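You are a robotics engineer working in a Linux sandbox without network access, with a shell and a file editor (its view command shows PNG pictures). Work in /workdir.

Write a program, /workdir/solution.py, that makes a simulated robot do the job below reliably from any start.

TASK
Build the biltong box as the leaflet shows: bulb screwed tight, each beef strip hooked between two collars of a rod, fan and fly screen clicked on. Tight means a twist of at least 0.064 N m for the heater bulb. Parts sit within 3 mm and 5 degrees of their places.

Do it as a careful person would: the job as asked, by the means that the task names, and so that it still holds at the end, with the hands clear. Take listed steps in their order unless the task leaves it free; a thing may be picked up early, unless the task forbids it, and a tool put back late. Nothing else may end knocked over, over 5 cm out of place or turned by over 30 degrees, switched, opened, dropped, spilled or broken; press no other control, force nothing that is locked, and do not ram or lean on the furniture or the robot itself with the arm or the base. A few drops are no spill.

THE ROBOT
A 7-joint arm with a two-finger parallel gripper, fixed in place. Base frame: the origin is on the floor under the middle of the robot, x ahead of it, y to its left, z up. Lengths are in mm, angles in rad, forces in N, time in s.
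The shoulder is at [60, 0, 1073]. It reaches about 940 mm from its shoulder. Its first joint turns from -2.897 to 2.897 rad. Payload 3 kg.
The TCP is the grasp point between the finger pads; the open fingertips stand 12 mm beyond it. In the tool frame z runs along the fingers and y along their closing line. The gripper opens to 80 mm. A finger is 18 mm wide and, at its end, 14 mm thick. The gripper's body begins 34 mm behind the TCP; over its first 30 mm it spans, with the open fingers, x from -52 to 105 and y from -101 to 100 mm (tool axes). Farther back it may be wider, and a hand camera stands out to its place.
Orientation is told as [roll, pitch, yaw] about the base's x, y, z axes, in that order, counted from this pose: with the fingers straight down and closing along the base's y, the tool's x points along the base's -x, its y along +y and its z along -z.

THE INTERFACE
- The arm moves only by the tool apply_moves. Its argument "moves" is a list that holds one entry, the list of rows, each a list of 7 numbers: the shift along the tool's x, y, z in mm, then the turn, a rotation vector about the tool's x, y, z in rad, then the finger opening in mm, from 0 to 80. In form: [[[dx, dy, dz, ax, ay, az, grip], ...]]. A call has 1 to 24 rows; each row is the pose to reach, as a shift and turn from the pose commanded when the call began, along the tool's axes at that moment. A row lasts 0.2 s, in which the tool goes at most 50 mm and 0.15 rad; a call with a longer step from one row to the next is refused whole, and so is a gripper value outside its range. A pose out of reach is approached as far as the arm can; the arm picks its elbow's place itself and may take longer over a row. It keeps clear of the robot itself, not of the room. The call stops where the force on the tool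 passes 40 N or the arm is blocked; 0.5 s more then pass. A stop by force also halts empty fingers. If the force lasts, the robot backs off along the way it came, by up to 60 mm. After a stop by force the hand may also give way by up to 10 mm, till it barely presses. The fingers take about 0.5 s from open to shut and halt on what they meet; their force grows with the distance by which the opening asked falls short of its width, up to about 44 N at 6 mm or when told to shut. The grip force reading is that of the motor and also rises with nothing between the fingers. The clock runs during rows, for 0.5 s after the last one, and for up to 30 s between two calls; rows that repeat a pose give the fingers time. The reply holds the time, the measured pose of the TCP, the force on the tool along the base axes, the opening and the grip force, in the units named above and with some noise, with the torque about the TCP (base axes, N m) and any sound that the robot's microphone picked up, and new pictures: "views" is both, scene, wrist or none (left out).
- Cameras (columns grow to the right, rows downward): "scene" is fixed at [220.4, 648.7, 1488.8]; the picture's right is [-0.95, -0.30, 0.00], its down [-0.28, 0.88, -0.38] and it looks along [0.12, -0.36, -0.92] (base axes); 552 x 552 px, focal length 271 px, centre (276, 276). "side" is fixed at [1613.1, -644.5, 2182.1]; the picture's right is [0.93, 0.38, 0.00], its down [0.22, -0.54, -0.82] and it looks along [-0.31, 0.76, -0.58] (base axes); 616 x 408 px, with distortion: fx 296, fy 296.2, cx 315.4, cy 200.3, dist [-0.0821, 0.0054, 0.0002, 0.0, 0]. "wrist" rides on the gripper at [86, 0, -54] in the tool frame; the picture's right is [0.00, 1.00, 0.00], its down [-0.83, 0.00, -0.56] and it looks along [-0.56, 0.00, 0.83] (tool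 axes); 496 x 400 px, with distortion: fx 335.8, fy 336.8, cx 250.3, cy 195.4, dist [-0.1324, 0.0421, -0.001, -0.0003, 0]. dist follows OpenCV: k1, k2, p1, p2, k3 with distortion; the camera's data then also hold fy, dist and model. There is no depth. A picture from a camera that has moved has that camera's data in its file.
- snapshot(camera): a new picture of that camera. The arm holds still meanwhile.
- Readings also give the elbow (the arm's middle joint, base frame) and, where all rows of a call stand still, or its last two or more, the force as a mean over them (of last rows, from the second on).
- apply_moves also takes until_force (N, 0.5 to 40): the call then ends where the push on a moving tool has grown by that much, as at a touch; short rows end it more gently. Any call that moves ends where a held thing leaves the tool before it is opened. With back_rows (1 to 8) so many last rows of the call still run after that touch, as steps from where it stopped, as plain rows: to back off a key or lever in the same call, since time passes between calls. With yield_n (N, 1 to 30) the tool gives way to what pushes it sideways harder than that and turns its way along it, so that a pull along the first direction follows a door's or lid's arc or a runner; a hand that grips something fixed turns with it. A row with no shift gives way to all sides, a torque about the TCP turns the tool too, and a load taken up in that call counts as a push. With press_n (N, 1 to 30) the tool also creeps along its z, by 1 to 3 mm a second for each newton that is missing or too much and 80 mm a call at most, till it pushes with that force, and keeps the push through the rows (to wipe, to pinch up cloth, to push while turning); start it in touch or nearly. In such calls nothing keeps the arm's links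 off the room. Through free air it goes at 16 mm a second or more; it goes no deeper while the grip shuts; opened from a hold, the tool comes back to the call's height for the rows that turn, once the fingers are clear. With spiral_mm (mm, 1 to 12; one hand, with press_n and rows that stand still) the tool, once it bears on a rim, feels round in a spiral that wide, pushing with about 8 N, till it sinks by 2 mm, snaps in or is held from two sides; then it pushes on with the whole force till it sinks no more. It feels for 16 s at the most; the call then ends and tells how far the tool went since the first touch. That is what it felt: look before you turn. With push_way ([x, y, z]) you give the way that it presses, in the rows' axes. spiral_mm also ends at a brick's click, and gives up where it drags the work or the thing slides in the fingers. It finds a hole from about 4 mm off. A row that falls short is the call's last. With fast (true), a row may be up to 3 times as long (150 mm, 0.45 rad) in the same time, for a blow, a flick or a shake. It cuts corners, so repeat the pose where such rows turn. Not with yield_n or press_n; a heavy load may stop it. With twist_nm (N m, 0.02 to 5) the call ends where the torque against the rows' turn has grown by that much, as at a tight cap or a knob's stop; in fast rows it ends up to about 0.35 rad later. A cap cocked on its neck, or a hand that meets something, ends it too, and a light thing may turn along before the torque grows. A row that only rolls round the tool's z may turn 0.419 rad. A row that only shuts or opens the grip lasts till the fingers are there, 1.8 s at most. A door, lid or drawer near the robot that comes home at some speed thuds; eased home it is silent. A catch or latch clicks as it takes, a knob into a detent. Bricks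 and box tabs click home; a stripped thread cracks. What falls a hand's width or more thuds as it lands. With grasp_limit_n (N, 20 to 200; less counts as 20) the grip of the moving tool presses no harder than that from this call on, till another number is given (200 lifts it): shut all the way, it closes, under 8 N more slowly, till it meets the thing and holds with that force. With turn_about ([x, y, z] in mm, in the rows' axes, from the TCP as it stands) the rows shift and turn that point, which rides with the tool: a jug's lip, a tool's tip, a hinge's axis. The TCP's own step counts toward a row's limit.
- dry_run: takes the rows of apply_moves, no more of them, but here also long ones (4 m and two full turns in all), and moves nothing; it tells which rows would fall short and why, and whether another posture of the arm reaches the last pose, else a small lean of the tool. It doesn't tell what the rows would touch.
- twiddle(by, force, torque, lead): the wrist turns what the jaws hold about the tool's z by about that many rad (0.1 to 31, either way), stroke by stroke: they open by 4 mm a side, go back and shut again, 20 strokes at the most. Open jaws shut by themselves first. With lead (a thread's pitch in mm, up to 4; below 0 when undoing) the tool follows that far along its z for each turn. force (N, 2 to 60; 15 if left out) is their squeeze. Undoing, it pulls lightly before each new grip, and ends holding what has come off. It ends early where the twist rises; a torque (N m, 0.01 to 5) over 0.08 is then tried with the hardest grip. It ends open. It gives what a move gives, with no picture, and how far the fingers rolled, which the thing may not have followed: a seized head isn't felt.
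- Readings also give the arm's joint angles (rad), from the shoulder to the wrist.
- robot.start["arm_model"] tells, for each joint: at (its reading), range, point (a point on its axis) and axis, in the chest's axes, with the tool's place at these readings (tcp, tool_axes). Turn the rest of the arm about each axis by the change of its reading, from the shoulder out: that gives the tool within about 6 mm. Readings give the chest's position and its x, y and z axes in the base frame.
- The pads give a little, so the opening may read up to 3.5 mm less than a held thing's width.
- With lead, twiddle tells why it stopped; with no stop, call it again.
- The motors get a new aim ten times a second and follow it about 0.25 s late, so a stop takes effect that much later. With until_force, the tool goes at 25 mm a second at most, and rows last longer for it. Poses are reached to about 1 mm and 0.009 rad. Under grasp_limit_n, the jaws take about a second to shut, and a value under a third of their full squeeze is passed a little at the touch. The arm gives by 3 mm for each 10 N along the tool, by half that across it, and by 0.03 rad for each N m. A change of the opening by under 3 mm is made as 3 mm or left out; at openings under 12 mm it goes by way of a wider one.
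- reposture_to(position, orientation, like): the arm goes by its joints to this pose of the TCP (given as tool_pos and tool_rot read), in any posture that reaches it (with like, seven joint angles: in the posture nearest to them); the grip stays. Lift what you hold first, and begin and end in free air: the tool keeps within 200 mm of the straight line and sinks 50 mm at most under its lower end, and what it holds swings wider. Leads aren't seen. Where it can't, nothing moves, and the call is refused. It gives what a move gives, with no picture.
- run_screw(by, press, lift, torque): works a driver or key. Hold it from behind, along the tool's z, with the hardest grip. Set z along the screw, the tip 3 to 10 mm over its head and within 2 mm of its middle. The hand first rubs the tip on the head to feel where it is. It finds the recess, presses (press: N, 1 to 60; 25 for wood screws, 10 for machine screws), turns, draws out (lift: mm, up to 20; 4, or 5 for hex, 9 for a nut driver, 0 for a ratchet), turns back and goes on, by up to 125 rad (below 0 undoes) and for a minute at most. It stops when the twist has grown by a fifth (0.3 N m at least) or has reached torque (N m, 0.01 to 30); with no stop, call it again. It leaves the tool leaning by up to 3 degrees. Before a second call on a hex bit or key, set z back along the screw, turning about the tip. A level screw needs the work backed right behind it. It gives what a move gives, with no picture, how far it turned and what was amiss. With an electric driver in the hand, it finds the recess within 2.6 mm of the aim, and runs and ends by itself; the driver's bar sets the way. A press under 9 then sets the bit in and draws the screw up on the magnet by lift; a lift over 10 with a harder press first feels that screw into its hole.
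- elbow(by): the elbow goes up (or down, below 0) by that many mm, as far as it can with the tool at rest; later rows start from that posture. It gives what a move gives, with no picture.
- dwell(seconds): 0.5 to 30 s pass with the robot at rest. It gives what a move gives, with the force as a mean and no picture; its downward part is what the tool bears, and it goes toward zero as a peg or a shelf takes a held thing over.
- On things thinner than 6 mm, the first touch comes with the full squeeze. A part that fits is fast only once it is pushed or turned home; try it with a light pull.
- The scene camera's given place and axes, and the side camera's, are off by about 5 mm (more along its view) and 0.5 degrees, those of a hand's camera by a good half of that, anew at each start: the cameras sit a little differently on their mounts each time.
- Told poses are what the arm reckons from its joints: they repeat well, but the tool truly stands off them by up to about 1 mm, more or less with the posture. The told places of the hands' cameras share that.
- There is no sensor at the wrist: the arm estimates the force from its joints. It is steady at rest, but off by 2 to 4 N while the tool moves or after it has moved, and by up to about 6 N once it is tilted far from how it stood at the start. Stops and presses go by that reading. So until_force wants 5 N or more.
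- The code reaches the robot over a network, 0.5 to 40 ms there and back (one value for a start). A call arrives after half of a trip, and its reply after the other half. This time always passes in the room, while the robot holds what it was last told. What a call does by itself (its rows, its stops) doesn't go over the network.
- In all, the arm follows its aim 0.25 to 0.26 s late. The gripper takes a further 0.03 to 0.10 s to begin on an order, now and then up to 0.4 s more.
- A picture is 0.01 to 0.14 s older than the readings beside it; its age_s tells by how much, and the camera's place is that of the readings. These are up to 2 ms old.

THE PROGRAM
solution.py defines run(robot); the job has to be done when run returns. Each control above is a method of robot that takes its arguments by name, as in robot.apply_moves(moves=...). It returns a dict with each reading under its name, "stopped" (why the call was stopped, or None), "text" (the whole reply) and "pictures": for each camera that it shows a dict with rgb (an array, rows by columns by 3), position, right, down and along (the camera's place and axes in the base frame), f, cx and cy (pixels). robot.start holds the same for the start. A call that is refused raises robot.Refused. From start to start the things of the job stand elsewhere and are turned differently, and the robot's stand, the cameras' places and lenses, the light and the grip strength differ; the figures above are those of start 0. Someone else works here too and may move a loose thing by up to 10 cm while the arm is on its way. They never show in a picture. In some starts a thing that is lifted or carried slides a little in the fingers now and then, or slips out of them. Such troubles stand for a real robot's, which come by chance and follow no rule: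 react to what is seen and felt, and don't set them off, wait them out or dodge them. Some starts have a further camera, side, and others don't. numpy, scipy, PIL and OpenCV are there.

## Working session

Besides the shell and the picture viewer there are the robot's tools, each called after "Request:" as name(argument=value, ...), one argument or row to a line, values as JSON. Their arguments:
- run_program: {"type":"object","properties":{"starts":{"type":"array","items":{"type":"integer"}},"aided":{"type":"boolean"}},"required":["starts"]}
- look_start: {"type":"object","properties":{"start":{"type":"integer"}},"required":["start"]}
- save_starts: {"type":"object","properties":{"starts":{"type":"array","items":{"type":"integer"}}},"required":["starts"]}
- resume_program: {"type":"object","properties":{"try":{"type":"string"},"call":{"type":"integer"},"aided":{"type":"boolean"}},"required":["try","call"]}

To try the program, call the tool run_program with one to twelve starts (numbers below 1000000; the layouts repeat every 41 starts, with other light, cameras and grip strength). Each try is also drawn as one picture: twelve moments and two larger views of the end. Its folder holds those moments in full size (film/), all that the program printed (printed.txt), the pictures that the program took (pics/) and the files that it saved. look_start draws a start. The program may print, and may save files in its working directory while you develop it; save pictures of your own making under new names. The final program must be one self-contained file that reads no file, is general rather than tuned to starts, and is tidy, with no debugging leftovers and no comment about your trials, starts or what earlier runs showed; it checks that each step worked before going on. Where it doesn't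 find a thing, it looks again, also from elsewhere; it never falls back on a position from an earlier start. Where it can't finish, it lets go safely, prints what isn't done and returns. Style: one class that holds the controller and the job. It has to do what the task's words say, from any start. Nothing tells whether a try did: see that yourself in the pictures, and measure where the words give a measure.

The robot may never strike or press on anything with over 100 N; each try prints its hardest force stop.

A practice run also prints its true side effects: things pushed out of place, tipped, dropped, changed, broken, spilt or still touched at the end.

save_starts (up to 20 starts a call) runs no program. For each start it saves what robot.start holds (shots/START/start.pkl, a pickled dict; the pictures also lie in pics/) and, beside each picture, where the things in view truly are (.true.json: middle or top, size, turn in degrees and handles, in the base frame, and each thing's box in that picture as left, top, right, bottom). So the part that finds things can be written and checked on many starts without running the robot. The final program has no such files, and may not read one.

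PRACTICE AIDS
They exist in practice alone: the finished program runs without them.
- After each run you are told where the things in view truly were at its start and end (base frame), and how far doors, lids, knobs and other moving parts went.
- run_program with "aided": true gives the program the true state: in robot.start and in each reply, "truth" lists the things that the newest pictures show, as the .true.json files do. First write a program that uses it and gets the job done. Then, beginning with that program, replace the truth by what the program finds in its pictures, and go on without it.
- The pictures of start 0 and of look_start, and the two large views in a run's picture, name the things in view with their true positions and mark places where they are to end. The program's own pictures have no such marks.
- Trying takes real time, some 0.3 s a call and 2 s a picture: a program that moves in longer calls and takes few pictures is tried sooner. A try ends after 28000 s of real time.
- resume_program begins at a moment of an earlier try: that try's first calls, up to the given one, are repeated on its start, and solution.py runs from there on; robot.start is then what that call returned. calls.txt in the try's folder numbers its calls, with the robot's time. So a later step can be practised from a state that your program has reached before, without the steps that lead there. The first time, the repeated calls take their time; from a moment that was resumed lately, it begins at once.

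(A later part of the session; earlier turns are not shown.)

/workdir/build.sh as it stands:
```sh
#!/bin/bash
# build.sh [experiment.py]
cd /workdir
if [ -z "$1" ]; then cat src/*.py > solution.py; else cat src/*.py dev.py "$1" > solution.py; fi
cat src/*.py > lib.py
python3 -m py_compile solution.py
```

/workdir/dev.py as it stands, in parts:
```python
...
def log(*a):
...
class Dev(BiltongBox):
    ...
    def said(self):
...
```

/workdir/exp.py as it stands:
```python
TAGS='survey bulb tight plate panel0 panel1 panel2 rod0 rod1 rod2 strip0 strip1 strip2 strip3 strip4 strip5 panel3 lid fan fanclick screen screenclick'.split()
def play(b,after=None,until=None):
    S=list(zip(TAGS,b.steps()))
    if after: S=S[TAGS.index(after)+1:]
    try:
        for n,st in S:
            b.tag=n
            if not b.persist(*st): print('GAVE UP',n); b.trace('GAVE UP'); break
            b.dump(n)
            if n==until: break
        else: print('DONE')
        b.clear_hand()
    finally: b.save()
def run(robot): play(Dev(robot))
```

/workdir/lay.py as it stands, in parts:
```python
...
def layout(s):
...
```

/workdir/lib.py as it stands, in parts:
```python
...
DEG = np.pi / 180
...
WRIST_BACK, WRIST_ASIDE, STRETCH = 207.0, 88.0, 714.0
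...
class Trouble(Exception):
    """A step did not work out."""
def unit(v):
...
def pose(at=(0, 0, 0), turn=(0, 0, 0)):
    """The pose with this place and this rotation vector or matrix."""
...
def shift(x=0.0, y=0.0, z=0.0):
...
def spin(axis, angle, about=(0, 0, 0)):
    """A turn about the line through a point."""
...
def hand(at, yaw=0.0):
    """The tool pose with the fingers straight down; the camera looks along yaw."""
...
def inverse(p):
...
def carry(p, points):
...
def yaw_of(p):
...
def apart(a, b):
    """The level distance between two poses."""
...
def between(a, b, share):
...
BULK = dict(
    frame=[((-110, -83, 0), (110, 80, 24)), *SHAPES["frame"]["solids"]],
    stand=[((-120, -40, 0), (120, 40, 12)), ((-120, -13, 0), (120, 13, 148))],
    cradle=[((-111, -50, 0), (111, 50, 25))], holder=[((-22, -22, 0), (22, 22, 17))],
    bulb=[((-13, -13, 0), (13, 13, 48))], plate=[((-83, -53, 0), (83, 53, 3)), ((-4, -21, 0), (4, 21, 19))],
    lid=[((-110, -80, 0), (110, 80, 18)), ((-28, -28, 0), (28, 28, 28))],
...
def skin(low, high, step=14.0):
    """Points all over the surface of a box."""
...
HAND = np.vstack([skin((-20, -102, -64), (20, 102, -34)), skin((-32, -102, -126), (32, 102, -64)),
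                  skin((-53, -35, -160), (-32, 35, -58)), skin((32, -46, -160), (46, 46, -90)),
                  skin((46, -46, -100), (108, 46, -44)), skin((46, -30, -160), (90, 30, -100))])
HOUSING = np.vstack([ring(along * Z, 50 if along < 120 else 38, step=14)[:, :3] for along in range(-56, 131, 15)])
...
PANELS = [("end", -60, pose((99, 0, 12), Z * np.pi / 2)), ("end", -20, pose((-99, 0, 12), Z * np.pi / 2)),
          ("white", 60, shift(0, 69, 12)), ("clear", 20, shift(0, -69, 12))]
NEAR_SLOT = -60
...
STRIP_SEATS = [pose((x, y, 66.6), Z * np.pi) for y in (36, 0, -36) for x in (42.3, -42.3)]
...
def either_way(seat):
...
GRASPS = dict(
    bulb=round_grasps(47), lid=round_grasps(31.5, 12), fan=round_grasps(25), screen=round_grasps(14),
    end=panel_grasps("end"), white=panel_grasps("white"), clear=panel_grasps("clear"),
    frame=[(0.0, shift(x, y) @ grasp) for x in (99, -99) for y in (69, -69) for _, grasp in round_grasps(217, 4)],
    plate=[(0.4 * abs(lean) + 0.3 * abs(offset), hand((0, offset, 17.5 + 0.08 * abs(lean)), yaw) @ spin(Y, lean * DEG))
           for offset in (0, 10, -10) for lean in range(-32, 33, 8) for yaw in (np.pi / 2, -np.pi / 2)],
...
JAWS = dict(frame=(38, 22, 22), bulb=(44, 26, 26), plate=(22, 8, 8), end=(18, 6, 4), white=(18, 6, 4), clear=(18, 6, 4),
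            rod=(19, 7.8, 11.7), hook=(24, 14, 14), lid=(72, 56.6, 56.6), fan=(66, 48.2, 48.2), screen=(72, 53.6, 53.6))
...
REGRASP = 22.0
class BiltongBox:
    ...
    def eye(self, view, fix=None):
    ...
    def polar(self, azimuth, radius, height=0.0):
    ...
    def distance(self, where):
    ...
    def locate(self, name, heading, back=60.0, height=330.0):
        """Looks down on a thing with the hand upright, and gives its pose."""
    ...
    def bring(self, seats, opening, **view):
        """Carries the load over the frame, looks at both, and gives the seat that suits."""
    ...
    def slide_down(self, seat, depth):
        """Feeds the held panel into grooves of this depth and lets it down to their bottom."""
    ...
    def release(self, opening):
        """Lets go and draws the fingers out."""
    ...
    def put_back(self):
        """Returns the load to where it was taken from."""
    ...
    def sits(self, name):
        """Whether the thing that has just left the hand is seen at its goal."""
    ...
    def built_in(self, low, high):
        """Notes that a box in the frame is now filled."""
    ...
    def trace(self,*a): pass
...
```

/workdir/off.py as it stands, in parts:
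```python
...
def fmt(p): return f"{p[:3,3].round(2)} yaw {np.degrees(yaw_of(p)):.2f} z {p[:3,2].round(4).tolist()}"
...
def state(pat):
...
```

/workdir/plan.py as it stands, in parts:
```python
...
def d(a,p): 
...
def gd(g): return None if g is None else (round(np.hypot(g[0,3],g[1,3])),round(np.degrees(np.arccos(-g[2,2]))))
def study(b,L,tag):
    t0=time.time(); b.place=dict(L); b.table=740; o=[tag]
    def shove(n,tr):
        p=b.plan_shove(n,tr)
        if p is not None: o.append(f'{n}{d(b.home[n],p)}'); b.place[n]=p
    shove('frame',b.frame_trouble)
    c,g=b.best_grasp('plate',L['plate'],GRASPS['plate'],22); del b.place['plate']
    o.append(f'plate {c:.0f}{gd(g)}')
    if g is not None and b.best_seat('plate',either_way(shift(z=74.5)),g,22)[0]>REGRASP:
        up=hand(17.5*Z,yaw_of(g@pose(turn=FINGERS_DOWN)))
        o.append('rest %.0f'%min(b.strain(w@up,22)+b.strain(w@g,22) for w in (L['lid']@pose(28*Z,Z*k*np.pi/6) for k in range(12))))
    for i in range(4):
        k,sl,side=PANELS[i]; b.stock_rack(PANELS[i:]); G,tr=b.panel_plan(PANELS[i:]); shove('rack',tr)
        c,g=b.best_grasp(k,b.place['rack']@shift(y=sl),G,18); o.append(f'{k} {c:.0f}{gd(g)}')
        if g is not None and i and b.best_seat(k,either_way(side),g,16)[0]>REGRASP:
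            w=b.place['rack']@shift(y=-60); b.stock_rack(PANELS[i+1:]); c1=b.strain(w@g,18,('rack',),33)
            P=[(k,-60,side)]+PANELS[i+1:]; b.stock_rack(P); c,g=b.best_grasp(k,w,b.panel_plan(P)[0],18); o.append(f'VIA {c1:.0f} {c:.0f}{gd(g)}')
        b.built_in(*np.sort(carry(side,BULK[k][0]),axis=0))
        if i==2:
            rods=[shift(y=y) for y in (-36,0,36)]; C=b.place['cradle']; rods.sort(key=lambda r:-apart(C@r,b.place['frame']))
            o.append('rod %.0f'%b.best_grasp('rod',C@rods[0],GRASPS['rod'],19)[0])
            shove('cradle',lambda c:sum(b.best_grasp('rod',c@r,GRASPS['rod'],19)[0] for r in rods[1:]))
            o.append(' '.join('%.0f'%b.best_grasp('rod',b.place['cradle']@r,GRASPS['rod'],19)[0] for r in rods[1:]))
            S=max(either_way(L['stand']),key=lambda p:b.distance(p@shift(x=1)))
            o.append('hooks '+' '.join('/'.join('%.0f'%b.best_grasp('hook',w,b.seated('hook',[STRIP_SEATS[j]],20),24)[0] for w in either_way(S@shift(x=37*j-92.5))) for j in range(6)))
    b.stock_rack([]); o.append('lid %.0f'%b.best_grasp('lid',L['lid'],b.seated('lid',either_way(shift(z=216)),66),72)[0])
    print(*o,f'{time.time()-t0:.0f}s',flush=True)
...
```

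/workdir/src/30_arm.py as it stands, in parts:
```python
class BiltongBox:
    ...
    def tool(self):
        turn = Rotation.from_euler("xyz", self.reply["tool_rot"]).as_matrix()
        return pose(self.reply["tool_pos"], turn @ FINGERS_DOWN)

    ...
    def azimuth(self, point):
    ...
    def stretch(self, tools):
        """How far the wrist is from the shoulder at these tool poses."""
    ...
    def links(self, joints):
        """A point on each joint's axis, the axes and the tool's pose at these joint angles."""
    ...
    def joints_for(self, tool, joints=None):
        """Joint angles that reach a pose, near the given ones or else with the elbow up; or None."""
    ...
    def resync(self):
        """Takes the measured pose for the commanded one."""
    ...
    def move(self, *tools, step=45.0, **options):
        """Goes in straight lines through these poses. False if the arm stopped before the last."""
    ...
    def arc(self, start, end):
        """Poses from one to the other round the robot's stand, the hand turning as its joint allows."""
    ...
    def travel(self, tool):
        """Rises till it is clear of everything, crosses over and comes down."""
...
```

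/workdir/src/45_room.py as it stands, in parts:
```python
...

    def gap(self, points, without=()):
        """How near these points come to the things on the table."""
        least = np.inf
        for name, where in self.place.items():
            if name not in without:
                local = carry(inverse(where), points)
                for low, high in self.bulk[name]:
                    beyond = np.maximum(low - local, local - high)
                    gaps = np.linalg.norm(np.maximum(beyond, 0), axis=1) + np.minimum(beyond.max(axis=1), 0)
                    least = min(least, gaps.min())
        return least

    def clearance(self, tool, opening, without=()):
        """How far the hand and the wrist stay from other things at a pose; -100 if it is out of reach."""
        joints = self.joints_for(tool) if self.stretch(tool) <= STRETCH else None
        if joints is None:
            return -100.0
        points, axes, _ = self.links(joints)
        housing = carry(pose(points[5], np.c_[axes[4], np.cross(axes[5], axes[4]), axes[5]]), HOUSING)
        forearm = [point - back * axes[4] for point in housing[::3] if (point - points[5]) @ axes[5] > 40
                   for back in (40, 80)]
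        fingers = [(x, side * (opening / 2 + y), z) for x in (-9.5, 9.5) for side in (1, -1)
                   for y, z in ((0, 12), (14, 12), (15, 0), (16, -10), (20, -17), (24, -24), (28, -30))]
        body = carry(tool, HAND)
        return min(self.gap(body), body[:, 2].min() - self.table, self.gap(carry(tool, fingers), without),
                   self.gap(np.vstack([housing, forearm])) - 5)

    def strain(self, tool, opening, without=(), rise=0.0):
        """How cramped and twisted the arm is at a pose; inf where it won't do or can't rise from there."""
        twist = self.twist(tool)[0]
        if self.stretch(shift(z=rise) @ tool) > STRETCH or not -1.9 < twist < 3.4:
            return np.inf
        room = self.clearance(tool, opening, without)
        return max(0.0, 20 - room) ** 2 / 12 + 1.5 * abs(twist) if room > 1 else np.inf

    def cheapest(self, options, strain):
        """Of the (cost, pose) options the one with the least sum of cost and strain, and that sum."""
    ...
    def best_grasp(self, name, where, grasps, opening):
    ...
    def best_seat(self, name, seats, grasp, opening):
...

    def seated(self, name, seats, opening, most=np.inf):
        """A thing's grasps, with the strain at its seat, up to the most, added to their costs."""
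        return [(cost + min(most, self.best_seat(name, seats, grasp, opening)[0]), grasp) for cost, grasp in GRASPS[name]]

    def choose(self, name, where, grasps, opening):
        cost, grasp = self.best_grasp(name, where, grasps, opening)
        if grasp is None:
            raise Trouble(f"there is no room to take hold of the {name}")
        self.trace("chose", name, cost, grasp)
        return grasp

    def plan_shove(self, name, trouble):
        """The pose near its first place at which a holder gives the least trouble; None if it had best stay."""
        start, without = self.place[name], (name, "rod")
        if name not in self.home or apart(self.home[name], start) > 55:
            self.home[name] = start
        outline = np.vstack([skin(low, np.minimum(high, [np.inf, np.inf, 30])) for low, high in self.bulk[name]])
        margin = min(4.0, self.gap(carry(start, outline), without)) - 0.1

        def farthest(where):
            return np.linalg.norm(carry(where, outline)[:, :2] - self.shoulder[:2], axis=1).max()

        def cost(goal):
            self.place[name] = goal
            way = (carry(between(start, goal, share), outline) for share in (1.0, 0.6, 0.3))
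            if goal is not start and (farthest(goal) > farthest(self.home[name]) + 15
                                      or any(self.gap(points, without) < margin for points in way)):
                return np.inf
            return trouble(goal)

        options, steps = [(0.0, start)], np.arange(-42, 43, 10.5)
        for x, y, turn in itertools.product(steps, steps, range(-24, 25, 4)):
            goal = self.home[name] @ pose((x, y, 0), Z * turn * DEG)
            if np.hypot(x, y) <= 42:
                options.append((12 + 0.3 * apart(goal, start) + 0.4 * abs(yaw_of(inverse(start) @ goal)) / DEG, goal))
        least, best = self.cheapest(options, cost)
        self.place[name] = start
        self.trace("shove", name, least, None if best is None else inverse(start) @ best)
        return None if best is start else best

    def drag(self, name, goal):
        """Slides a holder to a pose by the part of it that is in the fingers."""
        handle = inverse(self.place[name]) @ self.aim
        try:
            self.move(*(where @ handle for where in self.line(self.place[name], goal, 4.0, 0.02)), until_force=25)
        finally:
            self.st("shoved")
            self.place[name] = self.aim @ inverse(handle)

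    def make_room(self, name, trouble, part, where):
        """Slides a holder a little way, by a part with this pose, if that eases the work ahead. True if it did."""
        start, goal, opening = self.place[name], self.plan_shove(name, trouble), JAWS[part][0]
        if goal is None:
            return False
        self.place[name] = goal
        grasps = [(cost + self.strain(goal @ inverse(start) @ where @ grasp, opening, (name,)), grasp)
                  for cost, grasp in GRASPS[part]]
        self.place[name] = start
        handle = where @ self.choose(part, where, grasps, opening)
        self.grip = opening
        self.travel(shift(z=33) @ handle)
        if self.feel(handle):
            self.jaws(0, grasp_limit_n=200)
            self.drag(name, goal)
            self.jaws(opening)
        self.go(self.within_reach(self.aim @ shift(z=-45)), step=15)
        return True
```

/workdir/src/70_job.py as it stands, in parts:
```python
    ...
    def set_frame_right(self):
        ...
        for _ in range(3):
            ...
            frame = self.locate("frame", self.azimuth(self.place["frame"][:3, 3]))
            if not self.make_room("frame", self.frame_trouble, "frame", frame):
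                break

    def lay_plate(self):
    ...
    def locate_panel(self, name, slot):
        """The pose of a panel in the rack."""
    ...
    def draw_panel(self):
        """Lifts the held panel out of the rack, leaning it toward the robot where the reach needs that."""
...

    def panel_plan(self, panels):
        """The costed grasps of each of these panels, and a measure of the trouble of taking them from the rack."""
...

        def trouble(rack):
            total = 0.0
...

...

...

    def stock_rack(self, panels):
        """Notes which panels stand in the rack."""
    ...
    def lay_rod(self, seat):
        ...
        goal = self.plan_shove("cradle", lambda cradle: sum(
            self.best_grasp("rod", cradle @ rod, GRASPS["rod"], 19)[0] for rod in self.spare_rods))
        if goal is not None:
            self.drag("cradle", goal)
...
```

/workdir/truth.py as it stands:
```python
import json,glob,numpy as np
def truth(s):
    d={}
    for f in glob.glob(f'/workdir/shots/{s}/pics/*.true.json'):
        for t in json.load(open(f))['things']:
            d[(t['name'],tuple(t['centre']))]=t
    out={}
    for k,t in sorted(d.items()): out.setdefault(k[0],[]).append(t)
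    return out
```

```bash
cd /workdir; cat > ed.py <<'E'
def sub(f,a,b,n=1):
    f='/workdir/src/'+f; s=open(f).read(); assert s.count(a)>=1,(f,a); open(f,'w').write(s.replace(a,b) if n==0 else s.replace(a,b,n))
def cut(f,a,b,new):
    f='/workdir/src/'+f; s=open(f).read(); i=s.index(a); j=len(s) if b is None else s.index(b,i); open(f,'w').write(s[:i]+new+s[j:])
E
python3 - <<'E'
from ed import *
cut('45_room.py','    def gap(','    def strain(','''    def gap(self, points, without=()):
        """How near these points come to the things on the table, up to 30 mm."""
        least, points = 30.0, points[points[:, 2] < self.table + self.ceiling + 10]
        for name in self.place.keys() - set(without):
            boxes, local = np.array(self.bulk[name]), (points - self.place[name][:3, 3]) @ self.place[name][:3, :3]
            for axis in range(3):
                low, high = boxes[:, 0, axis].min() - 30, boxes[:, 1, axis].max() + 30
                local = local[(local[:, axis] > low) & (local[:, axis] < high)]
            if len(local):
                beyond = np.maximum(boxes[:, :1] - local, local - boxes[:, 1:])
                gaps = np.linalg.norm(np.maximum(beyond, 0), axis=2) + np.minimum(beyond.max(axis=2), 0)
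                least = min(least, gaps.min())
        return least

    def clearance(self, tool, opening, without=()):
        """How far the hand and the wrist stay from other things at a pose."""
        fingers = [(x, side * (opening / 2 + y), z) for x in (-9.5, 9.5) for side in (1, -1)
                   for y, z in ((0, 12), (14, 12), (15, 0), (16, -10), (20, -17), (24, -24), (28, -30))]
        body = carry(tool, HAND)
        room = min(self.gap(body), body[:, 2].min() - self.table, self.gap(carry(tool, fingers), without))
        if room < 0 or carry(tool, -WRIST_BACK * Z)[2] > self.table + 375:
            return room
        joints = self.joints_for(tool)
        if joints is None:
            return -np.inf
        points, axes, _ = self.links(joints)
        housing = carry(pose(points[5], np.c_[axes[4], np.cross(axes[5], axes[4]), axes[5]]), HOUSING)
        outer = housing[::3][(housing[::3] - points[5]) @ axes[5] > 40]
        return min(room, self.gap(np.vstack([housing, outer - 40 * axes[4], outer - 80 * axes[4]])) - 5)

''')
sub('45_room.py','if self.stretch(shift(z=rise) @ tool) > STRETCH or not -1.9 < twist < 3.4:','if self.stretch([tool, shift(z=rise) @ tool]).max() > STRETCH or not -1.9 < twist < 3.4:')
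sub('45_room.py','''        twist = self.twist(tool)[0]
        if self.stretch([tool, shift(z=rise) @ tool]).max() > STRETCH or not -1.9 < twist < 3.4:
            return np.inf
        room = self.clearance(tool, opening, without)
''','''        if self.stretch([tool, shift(z=rise) @ tool]).max() > STRETCH:
            return np.inf
        twist = self.twist(tool)[0]
        room = self.clearance(tool, opening, without) if -1.9 < twist < 3.4 else 0.0
''')
cut('45_room.py','    def seated(','    def choose(','''    def seated(self, name, seats, opening):
        """A thing's grasps, with the strain at its seat added to their costs."""
        return [(cost + self.best_seat(name, seats, grasp, opening)[0], grasp) for cost, grasp in GRASPS[name]]

''')
cut('45_room.py','    def plan_shove(','    def drag(','''    def footprint(self, name, *poses):
        """Points on the foot of a thing at these poses."""
        foot = np.vstack([skin(low, np.minimum(high, [np.inf, np.inf, 30])) for low, high in self.bulk[name]])
        return np.vstack([carry(where, foot) for where in poses])

    def plan_shove(self, name, trouble, through=()):
        """The least trouble that a thing gives near its first place, and its pose for that; None if it may stay."""
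        start, foot, without = self.place[name], self.footprint(name, np.eye(4)), (name, "rod", *through)
        if name not in self.home or apart(self.home[name], start) > 55:
            self.home[name] = start
        margin = min(4.0, self.gap(carry(start, foot), without)) - 0.1

        def farthest(where):
            return np.linalg.norm(carry(where, foot)[:, :2] - self.shoulder[:2], axis=1).max()

        def cost(goal):
            self.place[name] = goal
            way = (carry(between(start, goal, share), foot) for share in (1.0, 0.6, 0.3))
            if goal is not start and (farthest(goal) > farthest(self.home[name]) + 15
                                      or any(self.gap(points, without) < margin for points in way)):
                return np.inf
            return trouble(goal)

        options, steps = [(0.0, start)], np.arange(-42, 43, 10.5)
        for x, y, turn in itertools.product(steps, steps, range(-24, 25, 4)):
            goal = self.home[name] @ pose((x, y, 0), Z * turn * DEG)
            if np.hypot(x, y) <= 42:
                options.append((12 + 0.3 * apart(goal, start) + 0.4 * abs(yaw_of(inverse(start) @ goal)) / DEG, goal))
        least, best = self.cheapest(options, cost)
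        self.place[name] = start
        self.trace("shove", name, least, None if best is None else inverse(start) @ best)
        return least, None if best is start else best

''')
cut('45_room.py','    def make_room(','        self.place[name] = goal\n        grasps','''    def shove(self, name, goal, part, where):
        """Slides a thing over the table to a pose, by a part that is where."""
        start, opening = self.place[name], JAWS[part][0]
''')
sub('45_room.py','''step=15)
        return True
''','''step=15)
''')
sub('70_job.py','''            if not self.make_room("frame", self.frame_trouble, "frame", frame):
                break
''','''            goal = self.plan_shove("frame", self.frame_trouble)[1]
            if goal is None:
                break
            self.shove("frame", goal, "frame", frame)
''')
sub('70_job.py','''"rod"], 19)[0] for rod in self.spare_rods))
''','''"rod"], 19)[0] for rod in self.spare_rods))[1]
''')
cut('70_job.py','    def panel_plan(','    def stock_rack','''    def panel_ways(self, kind, where, grasps):
        """The costs of taking a panel straight to its seat, and by way of the rack's nearest slot."""
        straight = self.best_grasp(kind, where, grasps, 18)[0]
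        if straight < REGRASP:
            return straight, np.inf
        nearest = self.best_grasp(kind, self.place["rack"] @ shift(y=NEAR_SLOT), grasps, 18)[0]
        return straight, REGRASP + nearest + self.best_grasp(kind, where, GRASPS[kind], 18)[0]

    def rack_trouble(self, panels, grasps, rack):
        """How hard it is to get at these panels with the rack at this pose."""
        total = 0.0
        for (kind, slot, _), options in sorted(zip(panels, grasps), key=lambda pair: -pair[0][1]):
            if total < np.inf:
                total += min(self.panel_ways(kind, rack @ shift(y=slot), options))
        return total

    def clear_way_for_rack(self, trouble):
        """Slides the lid aside if it stands where the rack is badly needed. Gives the pose for the rack, or None."""
        least, goal = self.plan_shove("rack", trouble)
        ideal, wanted = self.plan_shove("rack", trouble, ("lid",)) if least > 70 else (least, goal)
        if ideal < least - 25 and wanted is not None:
            swept = self.footprint("rack", wanted, between(self.place["rack"], wanted, 0.5))
            lid = self.locate("lid", self.azimuth(self.place["lid"][:3, 3]), 0.0, 260.0)
            aside = self.plan_shove("lid", lambda _: 10 * max(0.0, 8 - self.gap(swept, self.place.keys() - {"lid"})))[1]
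            if aside is not None:
                self.shove("lid", aside, "lid", lid)
                goal = self.plan_shove("rack", trouble)[1]
        return goal

    def take_panel(self, index):
        """Draws a panel out of the rack, which is first slid within reach. False if it must be taken anew."""
        (name, slot, _), *rest = panels = self.panels[index:]
        self.place.pop(name, None)
        self.stock_rack(panels)
        grasps = [self.seated(kind, either_way(side), 16) for kind, _, side in panels]
        for chances in (2, 1, 0):
            where = self.locate_panel(name, slot)
            goal = self.clear_way_for_rack(partial(self.rack_trouble, panels, grasps)) if chances else None
            if goal is None:
                break
            self.shove("rack", goal, name, where)
        straight, detour = self.panel_ways(name, where, grasps[0])
        grasp = self.choose(name, where, grasps[0] if straight <= detour else GRASPS[name], 18)
        self.travel(shift(z=33) @ where @ grasp)
        if not self.grasp(name, where, grasp):
            raise Trouble(f"the {name} panel could not be picked up")
        self.draw_panel()
        self.stock_rack(rest)
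        return straight <= detour

    def slide_in_panel(self, index):
        name, _, side = self.panels[index]
        if not self.take_panel(index):
            self.origin, self.panels[index] = self.place["rack"] @ shift(y=NEAR_SLOT), (name, NEAR_SLOT, side)
            self.put_back()
            self.take_panel(index)
        self.slide_down(self.bring(either_way(side), 14, back=70.0), 200)
        self.release(16)
        return self.sits(name)

''')
s=open('plan.py').read()
s=s.replace("p=b.plan_shove(n,tr)\n","p=b.plan_shove(n,tr)[1]\n")
i=s.index("        k,sl,side=PANELS[i]"); j=s.index("        b.built_in")
s=s[:i]+'''        k,sl,side=PANELS[i]; b.stock_rack(PANELS[i:]); G=[b.seated(kk,either_way(se),16) for kk,_,se in PANELS[i:]]
        def sh(n,p,*a): o.append(f'{n}{d(b.home[n],p)}'); b.place[n]=p
        b.shove=sh; b.locate=lambda n,*a: b.place[n]
        p=b.clear_way_for_rack(partial(b.rack_trouble,PANELS[i:],G))
        if p is not None: sh('rack',p)
        w=b.place['rack']@shift(y=sl); st,de=b.panel_ways(k,w,G[0])
        c,g=b.best_grasp(k,w,G[0] if st<=de else GRASPS[k],18); o.append(f'{k} {c:.0f}{gd(g)}')
        if st>de:
            w=b.place['rack']@shift(y=-60); b.stock_rack(PANELS[i+1:]); c1=b.strain(w@g,18,('rack',),33)
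            b.stock_rack([(k,-60,side)]+PANELS[i+1:]); c,g=b.best_grasp(k,w,G[0],18); o.append(f'VIA {c1:.0f} {c:.0f}{gd(g)}')
'''+s[j:]
open('plan.py','w').write(s)
E
./build.sh exp.py; export OMP_NUM_THREADS=1; (timeout 500 python3 plan.py 4 0 1 2 3 6 7 8 9 10 > v/a.txt &  timeout 500 python3 plan.py 5 18 11 12 13 14 15 16 17 19 > v/b.txt; wait); sort -n v/a.txt v/b.txt
```

```text
0 plate 15(10, 24) rest 38 rack(0, 0, -20) end 2(0, 0) end 2(0, 0) white 14(66, 0) rod 2 6 12 hooks 21/22 21/22 3/3 2/3 3/3 19/19 clear 3(0, 0) lid 1 25s
1 plate 8(0, 16) rest 38 rack(0, -32, -12) end 2(0, 0) end 2(0, 0) white 32(0, 32) rod 2 2 2 hooks 22/22 22/22 3/3 3/3 3/3 3/3 clear 4(0, 0) lid 1 17s
2 plate 13(10, 16) rest 38 end 1(0, 0) end 2(0, 0) white 3(0, 0) rod 2 2 2 hooks 22/22 21/22 3/3 2/3 3/3 2/3 clear 3(0, 0) lid 1 4s
3 plate 8(0, 8) end 2(0, 0) end 2(0, 0) white 4(0, 0) rod 2 cradle(0, -42, -12) 2 9 hooks 22/22 22/22 3/3 3/3 3/3 3/3 clear 4(0, 0) lid 1 43s
4 frame(10, 32, -8) plate 5(0, 8) rack(11, -32, 0) end 3(18, 0) rack(-21, -32, -24) end 13(18, 16) white 27(66, 8) rod 2 cradle(-11, -32, 24) 2 4 hooks 25/21 22/21 7/2 3/2 7/2 3/2 clear 26(35, 24) lid 1 59s
5 frame(10, 32, 0) plate 9(0, 16) rest 38 lid(-10, -11, -20) rack(0, -42, -16) end 18(0, 8) end 18(0, 8) white 34(66, 16) rod 2 cradle(0, -42, 8) 2 8 hooks 25/21 26/21 7/2 7/2 7/2 7/2 clear 29(66, 16) lid 0 54s
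6 plate 18(10, 16) rest 37 end 1(0, 0) end 1(0, 0) white 34(0, 16) rod 2 2 2 hooks 22/22 22/22 3/3 3/3 3/3 3/3 clear 6(35, 0) lid 2 22s
7 frame(-21, 10, 0) plate 20(10, 8) rest 37 end 2(0, 0) end 2(0, 0) white 16(66, 8) rod 2 2 2 hooks 22/22 22/22 3/3 3/3 3/3 3/3 clear 4(0, 0) lid 2 23s
8 plate 19(0, 24) rest 38 end 2(0, 0) end 3(0, 0) white 5(0, 0) rod 4 2 9 hooks 22/22 22/22 3/3 3/3 3/3 3/3 clear 5(0, 0) lid 1 7s
9 plate 25(0, 16) rest 37 end 2(0, 0) end 2(0, 0) white 4(0, 0) rod 2 2 12 hooks 22/22 22/22 4/3 3/3 3/3 3/3 clear 4(0, 0) lid 1 9s
10 plate 24(0, 16) rest 37 end 2(0, 0) end 2(0, 0) white 4(0, 0) rod 15 4 2 hooks 22/22 22/22 4/3 3/3 3/3 3/3 clear 4(0, 0) lid 1 20s
11 plate 13(0, 16) rest 38 rack(0, -42, 0) end 2(0, 0) end 3(0, 0) white 7(35, 0) rod 2 2 12 hooks 22/22 21/22 3/3 3/3 3/3 2/3 clear 4(0, 0) lid 1 7s
12 plate 21(0, 24) rest 38 rack(11, -21, -24) end 1(0, 0) end 2(0, 0) white 6(35, 0) rod 2 8 13 hooks 21/22 21/inf 2/3 2/inf 2/3 2/inf clear 3(0, 0) lid 0 25s
13 frame(0, 0, 24) plate 8(0, 0) end 3(0, 0) end 2(0, 0) white 7(35, 0) rod 4 2 3 hooks 22/21 22/21 3/2 3/3 3/2 3/2 clear 4(0, 0) lid 1 23s
14 plate 8(0, 16) rest 37 end 4(0, 0) end 4(0, 0) white 2(0, 0) rod 17 15 22 hooks 25/20 25/20 6/1 inf/1 inf/1 inf/1 clear 2(0, 0) lid 0 204s
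15 frame(21, -21, 0) plate 13(10, 16) rest 37 rack(11, -32, -16) end 2(0, 0) end 2(0, 0) white 6(35, 0) rod 2 cradle(10, -31, 0) 2 4 hooks 22/22 21/22 3/3 2/4 3/3 2/3 clear 3(0, 0) lid 2 47s
16 plate 16(0, 16) rest 37 end 2(0, 0) end 2(0, 0) white 4(0, 0) rod 2 cradle(0, -42, 0) 2 6 hooks 22/22 21/23 3/4 3/4 3/3 3/4 clear 4(0, 0) lid 1 43s
17 plate 13(0, 24) rest 38 rack(0, -21, -20) end 2(0, 0) end 2(0, 0) white 7(35, 0) rod 2 2 2 hooks 22/22 22/22 3/3 3/3 3/3 8/8 clear 4(0, 0) lid 1 6s
18 frame(32, 0, 0) plate 5(0, 8) rack(31, -21, -20) end 5(18, 0) end 22(18, 8) rack(21, -32, -12) white 59(66, 32) rod 10 cradle(-11, -21, 4) 12 14 hooks 19/24 19/24 1/5 1/5 1/5 1/5 rack(21, -32, -16) clear 27(66, 8) lid 1 70s
19 plate 17(0, 16) rest 38 end 2(0, 0) end 2(0, 0) white 4(0, 0) rod 8 2 2 hooks 22/22 22/22 3/3 3/3 3/3 3/3 clear 4(0, 0) lid 1 9s
```

```bash
cd /workdir; for s in 0 2 3; do python3 - $s <<'E'
import sys
from off import *
b=state(f'030_start{sys.argv[1]}/state_rod2*'); print('stand',fmt(b.place['stand']))
E
grep -h "\] hook" runs/030_start$s/log.txt | awk '$4>0.6' | cut -c1-70 | awk 'NR%3==1' | head -8; done
cat > t14.py <<'E'
from lay import *
for s in (12,14):
    b,L,ys=layout(s); b.place=dict(L); del b.place['plate']; print('start',s,[round(h['yaw']) for h in truth(s)['hooked beef strip']])
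    for k,sl,side in PANELS[:3]: b.built_in(*np.sort(carry(side,BULK[k][0]),axis=0))
    S=max(either_way(L['stand']),key=lambda p:b.distance(p@shift(x=1))); print(fmt(S))
    for j in (3,):
        for w in either_way(S@shift(x=37*j-92.5)):
            for c,g in GRASPS['hook']:
                if c<1:
                    t=b.place['frame']@STRIP_SEATS[j]@g
                    print(j,round(np.degrees(yaw_of(w))),'pick tw',round(b.twist(w@g)[0],2),round(b.clearance(w@g,24,('stand',))),'seat tw',round(b.twist(t)[0],2),round(b.clearance(t,20)))
print(b.joint_range)
E
python3 t14.py
```

```text
stand [773.43 214.51 739.97] yaw 38.40 z [0.0, 0.0, 1.0]
[341 p55] hook 0.79 [702.89 160.61 739.96] yaw 38.89 z [-0.0015, -0.00
[371 p60] hook 0.82 [730.99 183.01 740.01] yaw 37.45 z [0.0013, 0.003,
[401 p65] hook 0.74 [760.05 205.61 740.01] yaw 37.57 z [-0.0008, 0.007
[404 p66] hook 0.62 [759.97 205.21 739.77] yaw -141.50 z [0.0017, 0.00
[434 p71] hook 0.69 [786.5  231.59 739.95] yaw 38.75 z [0.0138, -0.013
[464 p76] hook 0.75 [815.21 255.32 739.72] yaw 38.36 z [0.0168, -0.017
[494 p81] hook 0.81 [844.04 278.13 739.97] yaw 38.56 z [0.0177, -0.015
stand [639.46 213.86 739.52] yaw 40.18 z [0.0, 0.0, 1.0]
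[309 p50] hook 0.8 [569.69 157.72 739.54] yaw 40.11 z [0.0083, -0.0139
[339 p55] hook 0.63 [598.75 179.   739.51] yaw -139.29 z [0.0046, 0.00
[369 p60] hook 0.64 [626.8  202.95 739.51] yaw -139.39 z [0.0045, 0.00
[399 p65] hook 0.63 [655.08 226.92 739.52] yaw -139.38 z [0.005, 0.002
[429 p70] hook 0.66 [683.42 250.81 739.51] yaw -139.46 z [0.0048, 0.00
[459 p75] hook 0.63 [711.51 274.57 739.52] yaw -139.30 z [0.0058, 0.00
stand [699.63 180.18 740.26] yaw 46.77 z [0.0, 0.0, 1.0]
[298 p48] hook 0.76 [636.69 115.34 740.27] yaw 46.83 z [0.0078, -0.012
[330 p54] hook 0.81 [660.08 142.54 740.03] yaw 46.93 z [0.0243, -0.013
[359 p59] hook 0.81 [685.54 169.38 740.08] yaw 47.44 z [0.0229, -0.013
[414 p68] hook 0.86 [736.68 222.51 740.3 ] yaw 46.36 z [0.0187, -0.007
[443 p73] hook 0.87 [762.19 249.12 740.28] yaw 47.35 z [0.0168, -0.005
start 12 [42, 42, 42, 42, 42, 42]
[634.5 259.5 740. ] yaw 42.00 z [0.0, 0.0, 1.0]
3 42 pick tw 0.3 25 seat tw 1.19 24
3 42 pick tw 3.44 25 seat tw -1.95 24
3 -138 pick tw 3.44 25 seat tw 1.19 24
3 -138 pick tw 0.3 25 seat tw -1.95 24
start 14 [2, 2, 2, 2, 2, 2]
[ 561.5  -395.33  740.  ] yaw 2.00 z [0.0, 0.0, 1.0]
3 2 pick tw 0.68 25 seat tw 3.43 24
3 2 pick tw 3.83 25 seat tw 0.29 24
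3 -178 pick tw 3.83 25 seat tw 3.43 24
3 -178 pick tw 0.68 25 seat tw 0.29 24
[[-2.86  2.86]
 [-1.73  1.73]
 [-2.86  2.86]
 [ 0.1   3.04]
 [-2.86  2.86]
 [-0.58  3.12]
 [-3.65  2.08]]
```

```bash
cd /workdir; cat > e1.py <<'E'
def run(robot):
    b=Dev(robot); az=b.azimuth(b.tool[:3,3])
    for r,z in ((500,280),(700,280)):
        for tw in (0.5,3.0,3.3,3.5,3.7,3.9,2.0,-1.5,-1.9,-2.1,-2.3,0.0):
            t=hand(b.polar(az,r,z),az+tw)
            ok=b.move(*b.arc(b.aim,t))
            q=np.array(b.reply['joint angles']); qq=b.joints_for(t)
            log(r,tw,ok,round(b.twist(b.tool)[0],3),(b.tool-t)[:3,3],q,qq,b.said())
E
./build.sh e1.py
```

```text
(no output)
```

Request:
run_program(
  starts=[2],
  aided=true,
)

```text
start 2: the program ran to its end; ended at 61 s after 26 calls; force stops 0; side effects: none; picture: runs/031_start2/film.png
truly, at the start (base frame, mm): biltong box frame middle [381.0, 466.0, 852.0], turned -45.0 degrees; drip plate middle [535.0, 310.0, 749.0], turned 47.0 degrees; notched end panel middle [190.0, 677.0, 852.0], turned -56.0 degrees; notched end panel middle [223.0, 699.0, 852.0], turned -56.0 degrees; clear front panel middle [256.0, 722.0, 852.0], turned -56.0 degrees; white back panel middle [290.0, 744.0, 852.0], turned -56.0 degrees; hanging rod middle [234.0, 287.0, 758.0], turned -41.0 degrees; hanging rod middle [257.0, 315.0, 758.0], turned -41.0 degrees; hanging rod middle [281.0, 342.0, 758.0], turned -41.0 degrees; hooked beef strip middle [570.0, 156.0, 828.0], turned 40.0 degrees; hooked beef strip middle [598.0, 180.0, 828.0], turned 40.0 degrees; hooked beef strip middle [626.0, 204.0, 828.0], turned 40.0 degrees; hooked beef strip middle [655.0, 227.0, 828.0], turned 40.0 degrees; hooked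 beef strip middle [683.0, 251.0, 828.0], turned 40.0 degrees; hooked beef strip middle [711.0, 275.0, 828.0], turned 40.0 degrees; biltong box lid middle [67.0, 535.0, 754.0], turned 136.0 degrees
truly, at the end (base frame, mm): biltong box frame middle [381.0, 466.0, 852.0], turned -45.0 degrees; drip plate middle [535.0, 310.0, 749.0], turned 47.0 degrees; notched end panel middle [190.0, 677.0, 852.0], turned -56.0 degrees; notched end panel middle [223.0, 699.0, 852.0], turned -56.0 degrees; clear front panel middle [256.0, 722.0, 852.0], turned -56.0 degrees; white back panel middle [290.0, 744.0, 852.0], turned -56.0 degrees; hanging rod middle [234.0, 287.0, 758.0], turned -41.0 degrees; hanging rod middle [257.0, 315.0, 758.0], turned -41.0 degrees; hanging rod middle [281.0, 342.0, 758.0], turned -41.0 degrees; hooked beef strip middle [570.0, 156.0, 828.0], turned 40.0 degrees; hooked beef strip middle [598.0, 180.0, 828.0], turned 40.0 degrees; hooked beef strip middle [626.0, 204.0, 828.0], turned 40.0 degrees; hooked beef strip middle [655.0, 227.0, 828.0], turned 40.0 degrees; hooked beef strip middle [683.0, 251.0, 828.0], turned 40.0 degrees; hooked beef strip middle [711.0, 275.0, 828.0], turned 40.0 degrees; biltong box lid middle [67.0, 535.0, 754.0], turned 136.0 degrees
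```

```bash
cd /workdir; cat $(ls -d runs/* | tail -1)/log.txt | cut -c1-260
```

```text
500 0.5 True 0.5 [ 0.3   0.15 -0.1 ] [ 0.66 -0.08 -0.09  2.3  -0.01  0.92 -0.5 ] [ 0.57 -0.08  0.    2.3   0.    0.92 -0.5 ] 
500 3.0 True 3.0 [-0.   -0.05  0.4 ] [ 0.72 -0.08 -0.15  2.31 -0.02  0.92 -2.99] [ 0.57 -0.08  0.    2.3   0.    0.92 -3.  ] 
500 3.3 True 3.3 [-0.2   0.25  0.4 ] [ 0.72 -0.08 -0.16  2.31 -0.02  0.91 -3.29] [ 0.57 -0.08  0.    2.3   0.    0.92 -3.3 ] 
500 3.5 True 3.5 [-0.    0.15 -0.5 ] [ 0.73 -0.08 -0.16  2.3  -0.01  0.92 -3.49] [ 0.57 -0.08  0.    2.3   0.    0.92 -3.5 ] 
500 3.7 True 3.69 [-0.4  -0.25  0.5 ] [ 1.22 -0.1  -0.65  2.31 -0.08  0.92 -3.64] None 
500 3.9 True 3.9 [ 0.1   0.35 -0.1 ] [ 1.9  -0.3  -1.29  2.29 -0.35  0.97 -3.64] None 
500 2.0 True 2.0 [ 0.1  -0.45 -0.1 ] [ 1.58 -0.15 -1.    2.3  -0.15  0.93 -1.89] [ 0.57 -0.08  0.    2.3   0.    0.92 -2.  ] 
500 -1.5 True -1.5 [-0.    0.05 -0.2 ] [ 1.28 -0.1  -0.71  2.3  -0.08  0.92  1.57] [ 0.57 -0.08  0.    2.3   0.    0.92  1.5 ] 
500 -1.9 True -1.9 [-0.    0.05 -0.1 ] [ 1.24 -0.1  -0.67  2.3  -0.08  0.92  1.96] [ 0.57 -0.08  0.    2.3   0.    0.92  1.9 ] 
500 -2.1 True -2.1 [0.2  0.15 0.3 ] [-0.83 -0.38  1.34  2.29  0.45  0.99  1.77] None 
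500 -2.3 True -2.3 [ 0.2  -0.15  0.3 ] [-0.89 -0.48  1.37  2.28  0.56  1.04  1.89] None 
500 0.0 True 0.0 [-0.2  -0.25 -0.1 ] [-0.5  -0.16  1.04  2.3   0.17  0.93 -0.13] [ 0.57 -0.08  0.    2.3   0.    0.92 -0.  ] 
700 0.5 True 0.5 [-0.08  0.41 -0.7 ] [-0.08  0.7   0.88  1.45 -0.55  1.25 -0.21] [ 0.57  0.52 -0.    1.47 -0.    1.15 -0.5 ] 
700 3.0 True 3.0 [-0.28 -0.09  0.  ] [-0.25  0.93  1.23  1.42 -0.87  1.4  -2.57] [ 0.57  0.52  0.    1.47 -0.    1.15 -3.  ] 
700 3.3 True 3.3 [0.22 0.31 0.3 ] [-0.26  0.96  1.28  1.42 -0.92  1.42 -2.85] [ 0.57  0.52  0.    1.47 -0.    1.15 -3.3 ] 
700 3.5 True 3.5 [-0.48  0.21  0.3 ] [-0.26  0.98  1.29  1.42 -0.94  1.44 -3.05] [ 0.57  0.52  0.    1.47 -0.    1.15 -3.5 ] 
700 3.7 True 3.7 [-0.38 -0.59 -0.3 ] [-0.27  0.99  1.31  1.42 -0.95  1.44 -3.24] None 
700 3.9 True 3.9 [ 0.12  0.01 -0.2 ] [-0.28  1.02  1.34  1.41 -0.99  1.46 -3.43] None 
700 2.0 True 2.0 [-0.28  0.41  0.  ] [-0.2   0.83  1.11  1.43 -0.75  1.34 -1.61] [ 0.57  0.52 -0.    1.47 -0.    1.15 -2.  ] 
700 -1.5 True -1.5 [0.32 0.21 0.5 ] [ 0.12  0.58  0.58  1.47 -0.33  1.18  1.68] [ 0.57  0.52  0.    1.47 -0.    1.15  1.5 ] 
700 -1.9 True -1.91 [ 0.12  0.41 -0.2 ] [ 0.18  0.57  0.5   1.47 -0.28  1.18  2.06] [ 0.57  0.52  0.    1.47 -0.    1.15  1.9 ] 
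700 -2.1 True -2.1 [ 0.52 -0.89 -0.5 ] [ 0.64  0.52 -0.09  1.48  0.04  1.15  2.08] None 
700 -2.3 True -2.3 [-0.08  0.11 -0.2 ] [ 1.1   0.63 -0.7   1.46  0.42  1.21  2.07] None 
700 0.0 True -0.0 [-0.18  0.41 -0.3 ] [ 0.81  0.54 -0.32  1.47  0.17  1.17 -0.09] [ 0.57  0.52 -0.    1.47 -0.    1.15 -0.  ] 
```

```bash
cd /workdir; cat > e1.py <<'E'
def run(robot):
    b=Dev(robot); az=b.azimuth(b.tool[:3,3])
    def rep(tag):
        q=np.array(b.reply['joint angles']); e=np.array(b.reply['elbow'])-b.shoulder; w=carry(b.tool,-WRIST_BACK*Z)-b.shoulder
        qq=b.joints_for(b.tool); 
        log(tag,b.reply['time_s'],(b.tool-b.aim)[:3,3],q,qq,'side',e@unit(np.cross(Z,w)),'axis',b.links(q)[1][5],None if qq is None else b.links(qq)[1][5],b.reply['stopped'],b.said())
    for r,z,lean in ((400,280,0),(550,280,0),(700,280,0),(700,280,25)):
        for tw in (3.8,0.0):
            b.move(*b.arc(b.aim,hand(b.polar(az,r,z),az+tw)@spin(X,lean*DEG*(tw==0))))
        rep(f'{r} {lean}')
        b.reply=b.robot.elbow(by=200); rep(' elbow')
        b.move(b.aim,b.aim); rep(' still')
        for tw in (-2.25,1.5):
            b.move(*b.arc(b.aim,hand(b.polar(az,r,z),az+tw)@spin(Y,lean*DEG*(tw==1.5))))
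        rep(f'{r} {lean}')
        q=b.joints_for(b.tool)
        try: b.reply=b.robot.reposture_to(position=b.reply['tool_pos'],orientation=b.reply['tool_rot'],like=[float(x) for x in q]); rep(' repost'); b.resync()
        except b.robot.Refused as e: log('refused',e)
        b.move(b.aim,b.aim); rep(' still')
E
./build.sh e1.py
```

```text
(no output)
```

Request:
run_program(
  starts=[2],
  aided=true,
)

```text
start 2: the program ran to its end; ended at 113 s after 41 calls; force stops 0; side effects: none; picture: runs/032_start2/film.png
truly, at the start (base frame, mm): biltong box frame middle [381.0, 466.0, 852.0], turned -45.0 degrees; drip plate middle [535.0, 310.0, 749.0], turned 47.0 degrees; notched end panel middle [190.0, 677.0, 852.0], turned -56.0 degrees; notched end panel middle [223.0, 699.0, 852.0], turned -56.0 degrees; clear front panel middle [256.0, 722.0, 852.0], turned -56.0 degrees; white back panel middle [290.0, 744.0, 852.0], turned -56.0 degrees; hanging rod middle [234.0, 287.0, 758.0], turned -41.0 degrees; hanging rod middle [257.0, 315.0, 758.0], turned -41.0 degrees; hanging rod middle [281.0, 342.0, 758.0], turned -41.0 degrees; hooked beef strip middle [570.0, 156.0, 828.0], turned 40.0 degrees; hooked beef strip middle [598.0, 180.0, 828.0], turned 40.0 degrees; hooked beef strip middle [626.0, 204.0, 828.0], turned 40.0 degrees; hooked beef strip middle [655.0, 227.0, 828.0], turned 40.0 degrees; hooked beef strip middle [683.0, 251.0, 828.0], turned 40.0 degrees; hooked beef strip middle [711.0, 275.0, 828.0], turned 40.0 degrees; biltong box lid middle [67.0, 535.0, 754.0], turned 136.0 degrees
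truly, at the end (base frame, mm): biltong box frame middle [381.0, 466.0, 852.0], turned -45.0 degrees; drip plate middle [535.0, 310.0, 749.0], turned 47.0 degrees; notched end panel middle [190.0, 677.0, 852.0], turned -56.0 degrees; notched end panel middle [223.0, 699.0, 852.0], turned -56.0 degrees; clear front panel middle [256.0, 722.0, 852.0], turned -56.0 degrees; white back panel middle [290.0, 744.0, 852.0], turned -56.0 degrees; hanging rod middle [234.0, 287.0, 758.0], turned -41.0 degrees; hanging rod middle [257.0, 315.0, 758.0], turned -41.0 degrees; hanging rod middle [281.0, 342.0, 758.0], turned -41.0 degrees; hooked beef strip middle [570.0, 156.0, 828.0], turned 40.0 degrees; hooked beef strip middle [598.0, 180.0, 828.0], turned 40.0 degrees; hooked beef strip middle [626.0, 204.0, 828.0], turned 40.0 degrees; hooked beef strip middle [655.0, 227.0, 828.0], turned 40.0 degrees; hooked beef strip middle [683.0, 251.0, 828.0], turned 40.0 degrees; hooked beef strip middle [711.0, 275.0, 828.0], turned 40.0 degrees; biltong box lid middle [67.0, 535.0, 754.0], turned 136.0 degrees
```

```bash
cd /workdir; cat $(ls -d runs/* | tail -1)/log.txt | cut -c1-300
```

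```text
400 0 15.0 [-0.16 -0.   -0.27] [ 0.67 -0.39 -0.11  2.62 -0.04  0.91  0.04] [ 0.56 -0.38 -0.    2.61  0.01  0.91 -0.  ] side -13.74 axis [-0.56  0.83  0.01] [-0.53  0.85  0.01] None 
 elbow 15.8 [-0.06  0.1  -0.17] [ 0.67 -0.39 -0.11  2.62 -0.04  0.91  0.03] [ 0.56 -0.38 -0.    2.61  0.01  0.91 -0.01] side -13.74 axis [-0.56  0.83  0.01] [-0.53  0.85  0.01] None out of reach, approached as far as the arm can: row 1
 still 16.8 [-0.04 -0.01 -0.12] [ 0.67 -0.39 -0.11  2.62 -0.04  0.91  0.03] [ 0.56 -0.38 -0.    2.61  0.01  0.91 -0.01] side -13.74 axis [-0.56  0.83  0.01] [-0.53  0.85  0.01] None 
400 0 27.8 [ 0.03  0.16 -0.15] [ 0.69 -0.39 -0.12  2.61 -0.06  0.92 -1.46] [ 0.57 -0.38 -0.    2.61  0.    0.91 -1.5 ] side -15.01 axis [-0.57  0.82  0.  ] [-0.53  0.85  0.  ] None 
 repost 28.8 [ 0.23 -0.14 -0.25] [ 0.57 -0.38 -0.    2.62  0.    0.91 -1.5 ] [ 0.56 -0.38 -0.    2.61  0.    0.91 -1.5 ] side -0.77 axis [-0.54  0.84  0.  ] [-0.53  0.85  0.  ] None 
 still 29.7 [-0.04  0.02  0.02] [ 0.57 -0.38 -0.01  2.62  0.    0.91 -1.5 ] [ 0.56 -0.38 -0.    2.61  0.    0.91 -1.5 ] side -0.75 axis [-0.53  0.84  0.  ] [-0.53  0.85  0.  ] None 
550 0 42.4 [ 0.44 -0.34  0.05] [ 2.5  -0.18 -1.9   2.13 -0.22  0.97  0.16] [ 0.57  0.06 -0.    2.13 -0.01  0.95  0.01] side -50.98 axis [-0.66  0.75 -0.01] [-0.54  0.84 -0.  ] None 
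 elbow 43.2 [ 0.24 -0.04  0.05] [ 2.5  -0.18 -1.9   2.13 -0.22  0.97  0.15] [ 0.57  0.06 -0.    2.13 -0.01  0.95  0.  ] side -51.05 axis [-0.66  0.75 -0.  ] [-0.54  0.84 -0.  ] None out of reach, approached as far as the arm can: row 1
 still 44.2 [ 0.17 -0.03  0.03] [ 2.5  -0.18 -1.9   2.13 -0.22  0.97  0.15] [ 0.57  0.06 -0.    2.13 -0.01  0.95  0.  ] side -51.05 axis [-0.66  0.75 -0.  ] [-0.54  0.84 -0.  ] None 
550 0 54.8 [-0.06  0.03  0.21] [ 2.32 -0.77 -1.55  2.07 -0.82  1.24 -0.94] [ 0.56  0.06  0.    2.13  0.    0.95 -1.5 ] side -198.86 axis [-0.9   0.43  0.  ] [-0.53  0.85  0.  ] None 
 repost 58.4 [0.14 0.13 0.41] [ 0.54  0.06  0.02  2.13 -0.    0.95 -1.5 ] [ 0.57  0.06  0.    2.13 -0.    0.95 -1.5 ] side -0.27 axis [-0.54  0.84 -0.  ] [-0.54  0.84  0.  ] None 
 still 59.3 [-0.02  0.    0.06] [ 0.55  0.06  0.02  2.13 -0.    0.95 -1.5 ] [ 0.57  0.06  0.    2.13 -0.    0.95 -1.5 ] side -0.28 axis [-0.54  0.84 -0.  ] [-0.54  0.84  0.  ] None 
700 0 70.7 [-0.07  0.5  -0.28] [ 0.62  0.52 -0.07  1.48  0.04  1.15 -0.02] [0.57 0.52 0.   1.48 0.   1.15 0.  ] side 6.1 axis [-0.52  0.86  0.  ] [-0.53  0.84  0.  ] None 
 elbow 71.5 [ 0.03  0.1  -0.18] [ 0.62  0.52 -0.07  1.48  0.04  1.15 -0.02] [0.56 0.51 0.   1.48 0.   1.15 0.  ] side 6.23 axis [-0.52  0.86  0.  ] [-0.53  0.85  0.  ] None out of reach, approached as far as the arm can: row 1
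 still 72.5 [-0.05  0.14 -0.13] [ 0.62  0.52 -0.07  1.48  0.04  1.15 -0.02] [0.56 0.51 0.   1.48 0.   1.15 0.  ] side 6.18 axis [-0.52  0.86  0.  ] [-0.53  0.85  0.  ] None 
700 0 83.8 [ 0.23 -0.5  -0.  ] [ 0.53  0.52  0.04  1.48 -0.02  1.15 -1.49] [ 0.57  0.51 -0.    1.48 -0.    1.15 -1.5 ] side -4.15 axis [-0.55  0.84 -0.  ] [-0.54  0.84 -0.  ] None 
 repost 84.6 [ 0.23 -1.    0.2 ] [ 0.53  0.51  0.04  1.48 -0.02  1.15 -1.49] [ 0.56  0.51 -0.    1.48 -0.    1.15 -1.5 ] side -4.02 axis [-0.55  0.84 -0.  ] [-0.54  0.84 -0.  ] None 
 still 85.5 [0.   0.02 0.  ] [ 0.53  0.51  0.04  1.48 -0.02  1.15 -1.49] [ 0.56  0.51 -0.    1.48 -0.    1.15 -1.5 ] side -4.05 axis [-0.55  0.84 -0.  ] [-0.54  0.84 -0.  ] None 
700 25 97.3 [-0.13 -0.27  0.2 ] [ 0.78  0.55 -0.14  1.46 -0.39  1.21  0.24] [ 0.73  0.54 -0.07  1.45 -0.42  1.22  0.26] side 9.4 axis [-0.67  0.61 -0.41] [-0.69  0.6  -0.41] None 
 elbow 98.2 [-0.23  0.03 -0.2 ] [ 0.78  0.55 -0.14  1.46 -0.39  1.21  0.24] [ 0.73  0.55 -0.07  1.45 -0.42  1.22  0.26] side 9.32 axis [-0.67  0.61 -0.41] [-0.69  0.6  -0.41] None out of reach, approached as far as the arm can: row 1
 still 99.1 [-0.09  0.02 -0.14] [ 0.78  0.55 -0.14  1.46 -0.39  1.21  0.24] [ 0.73  0.55 -0.07  1.45 -0.42  1.22  0.26] side 9.34 axis [-0.67  0.61 -0.41] [-0.69  0.6  -0.41] None 
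700 25 111.7 [ 0.08 -0.21 -0.29] [ 0.74  0.57 -0.09  1.4  -0.4   1.27 -1.26] [ 0.73  0.57 -0.07  1.4  -0.41  1.28 -1.26] side 5.8 axis [-0.68  0.62 -0.4 ] [-0.68  0.61 -0.4 ] None 
 repost 112.5 [-0.02 -0.31 -0.09] [ 0.72  0.57 -0.06  1.41 -0.42  1.28 -1.25] [ 0.73  0.57 -0.07  1.4  -0.41  1.28 -1.26] side 2.22 axis [-0.68  0.61 -0.4 ] [-0.68  0.61 -0.4 ] None 
 still 113.5 [ 0.    0.   -0.02] [ 0.72  0.57 -0.06  1.41 -0.42  1.28 -1.25] [ 0.73  0.57 -0.07  1.4  -0.41  1.27 -1.26] side 2.35 axis [-0.68  0.61 -0.4 ] [-0.68  0.61 -0.4 ] None 
```

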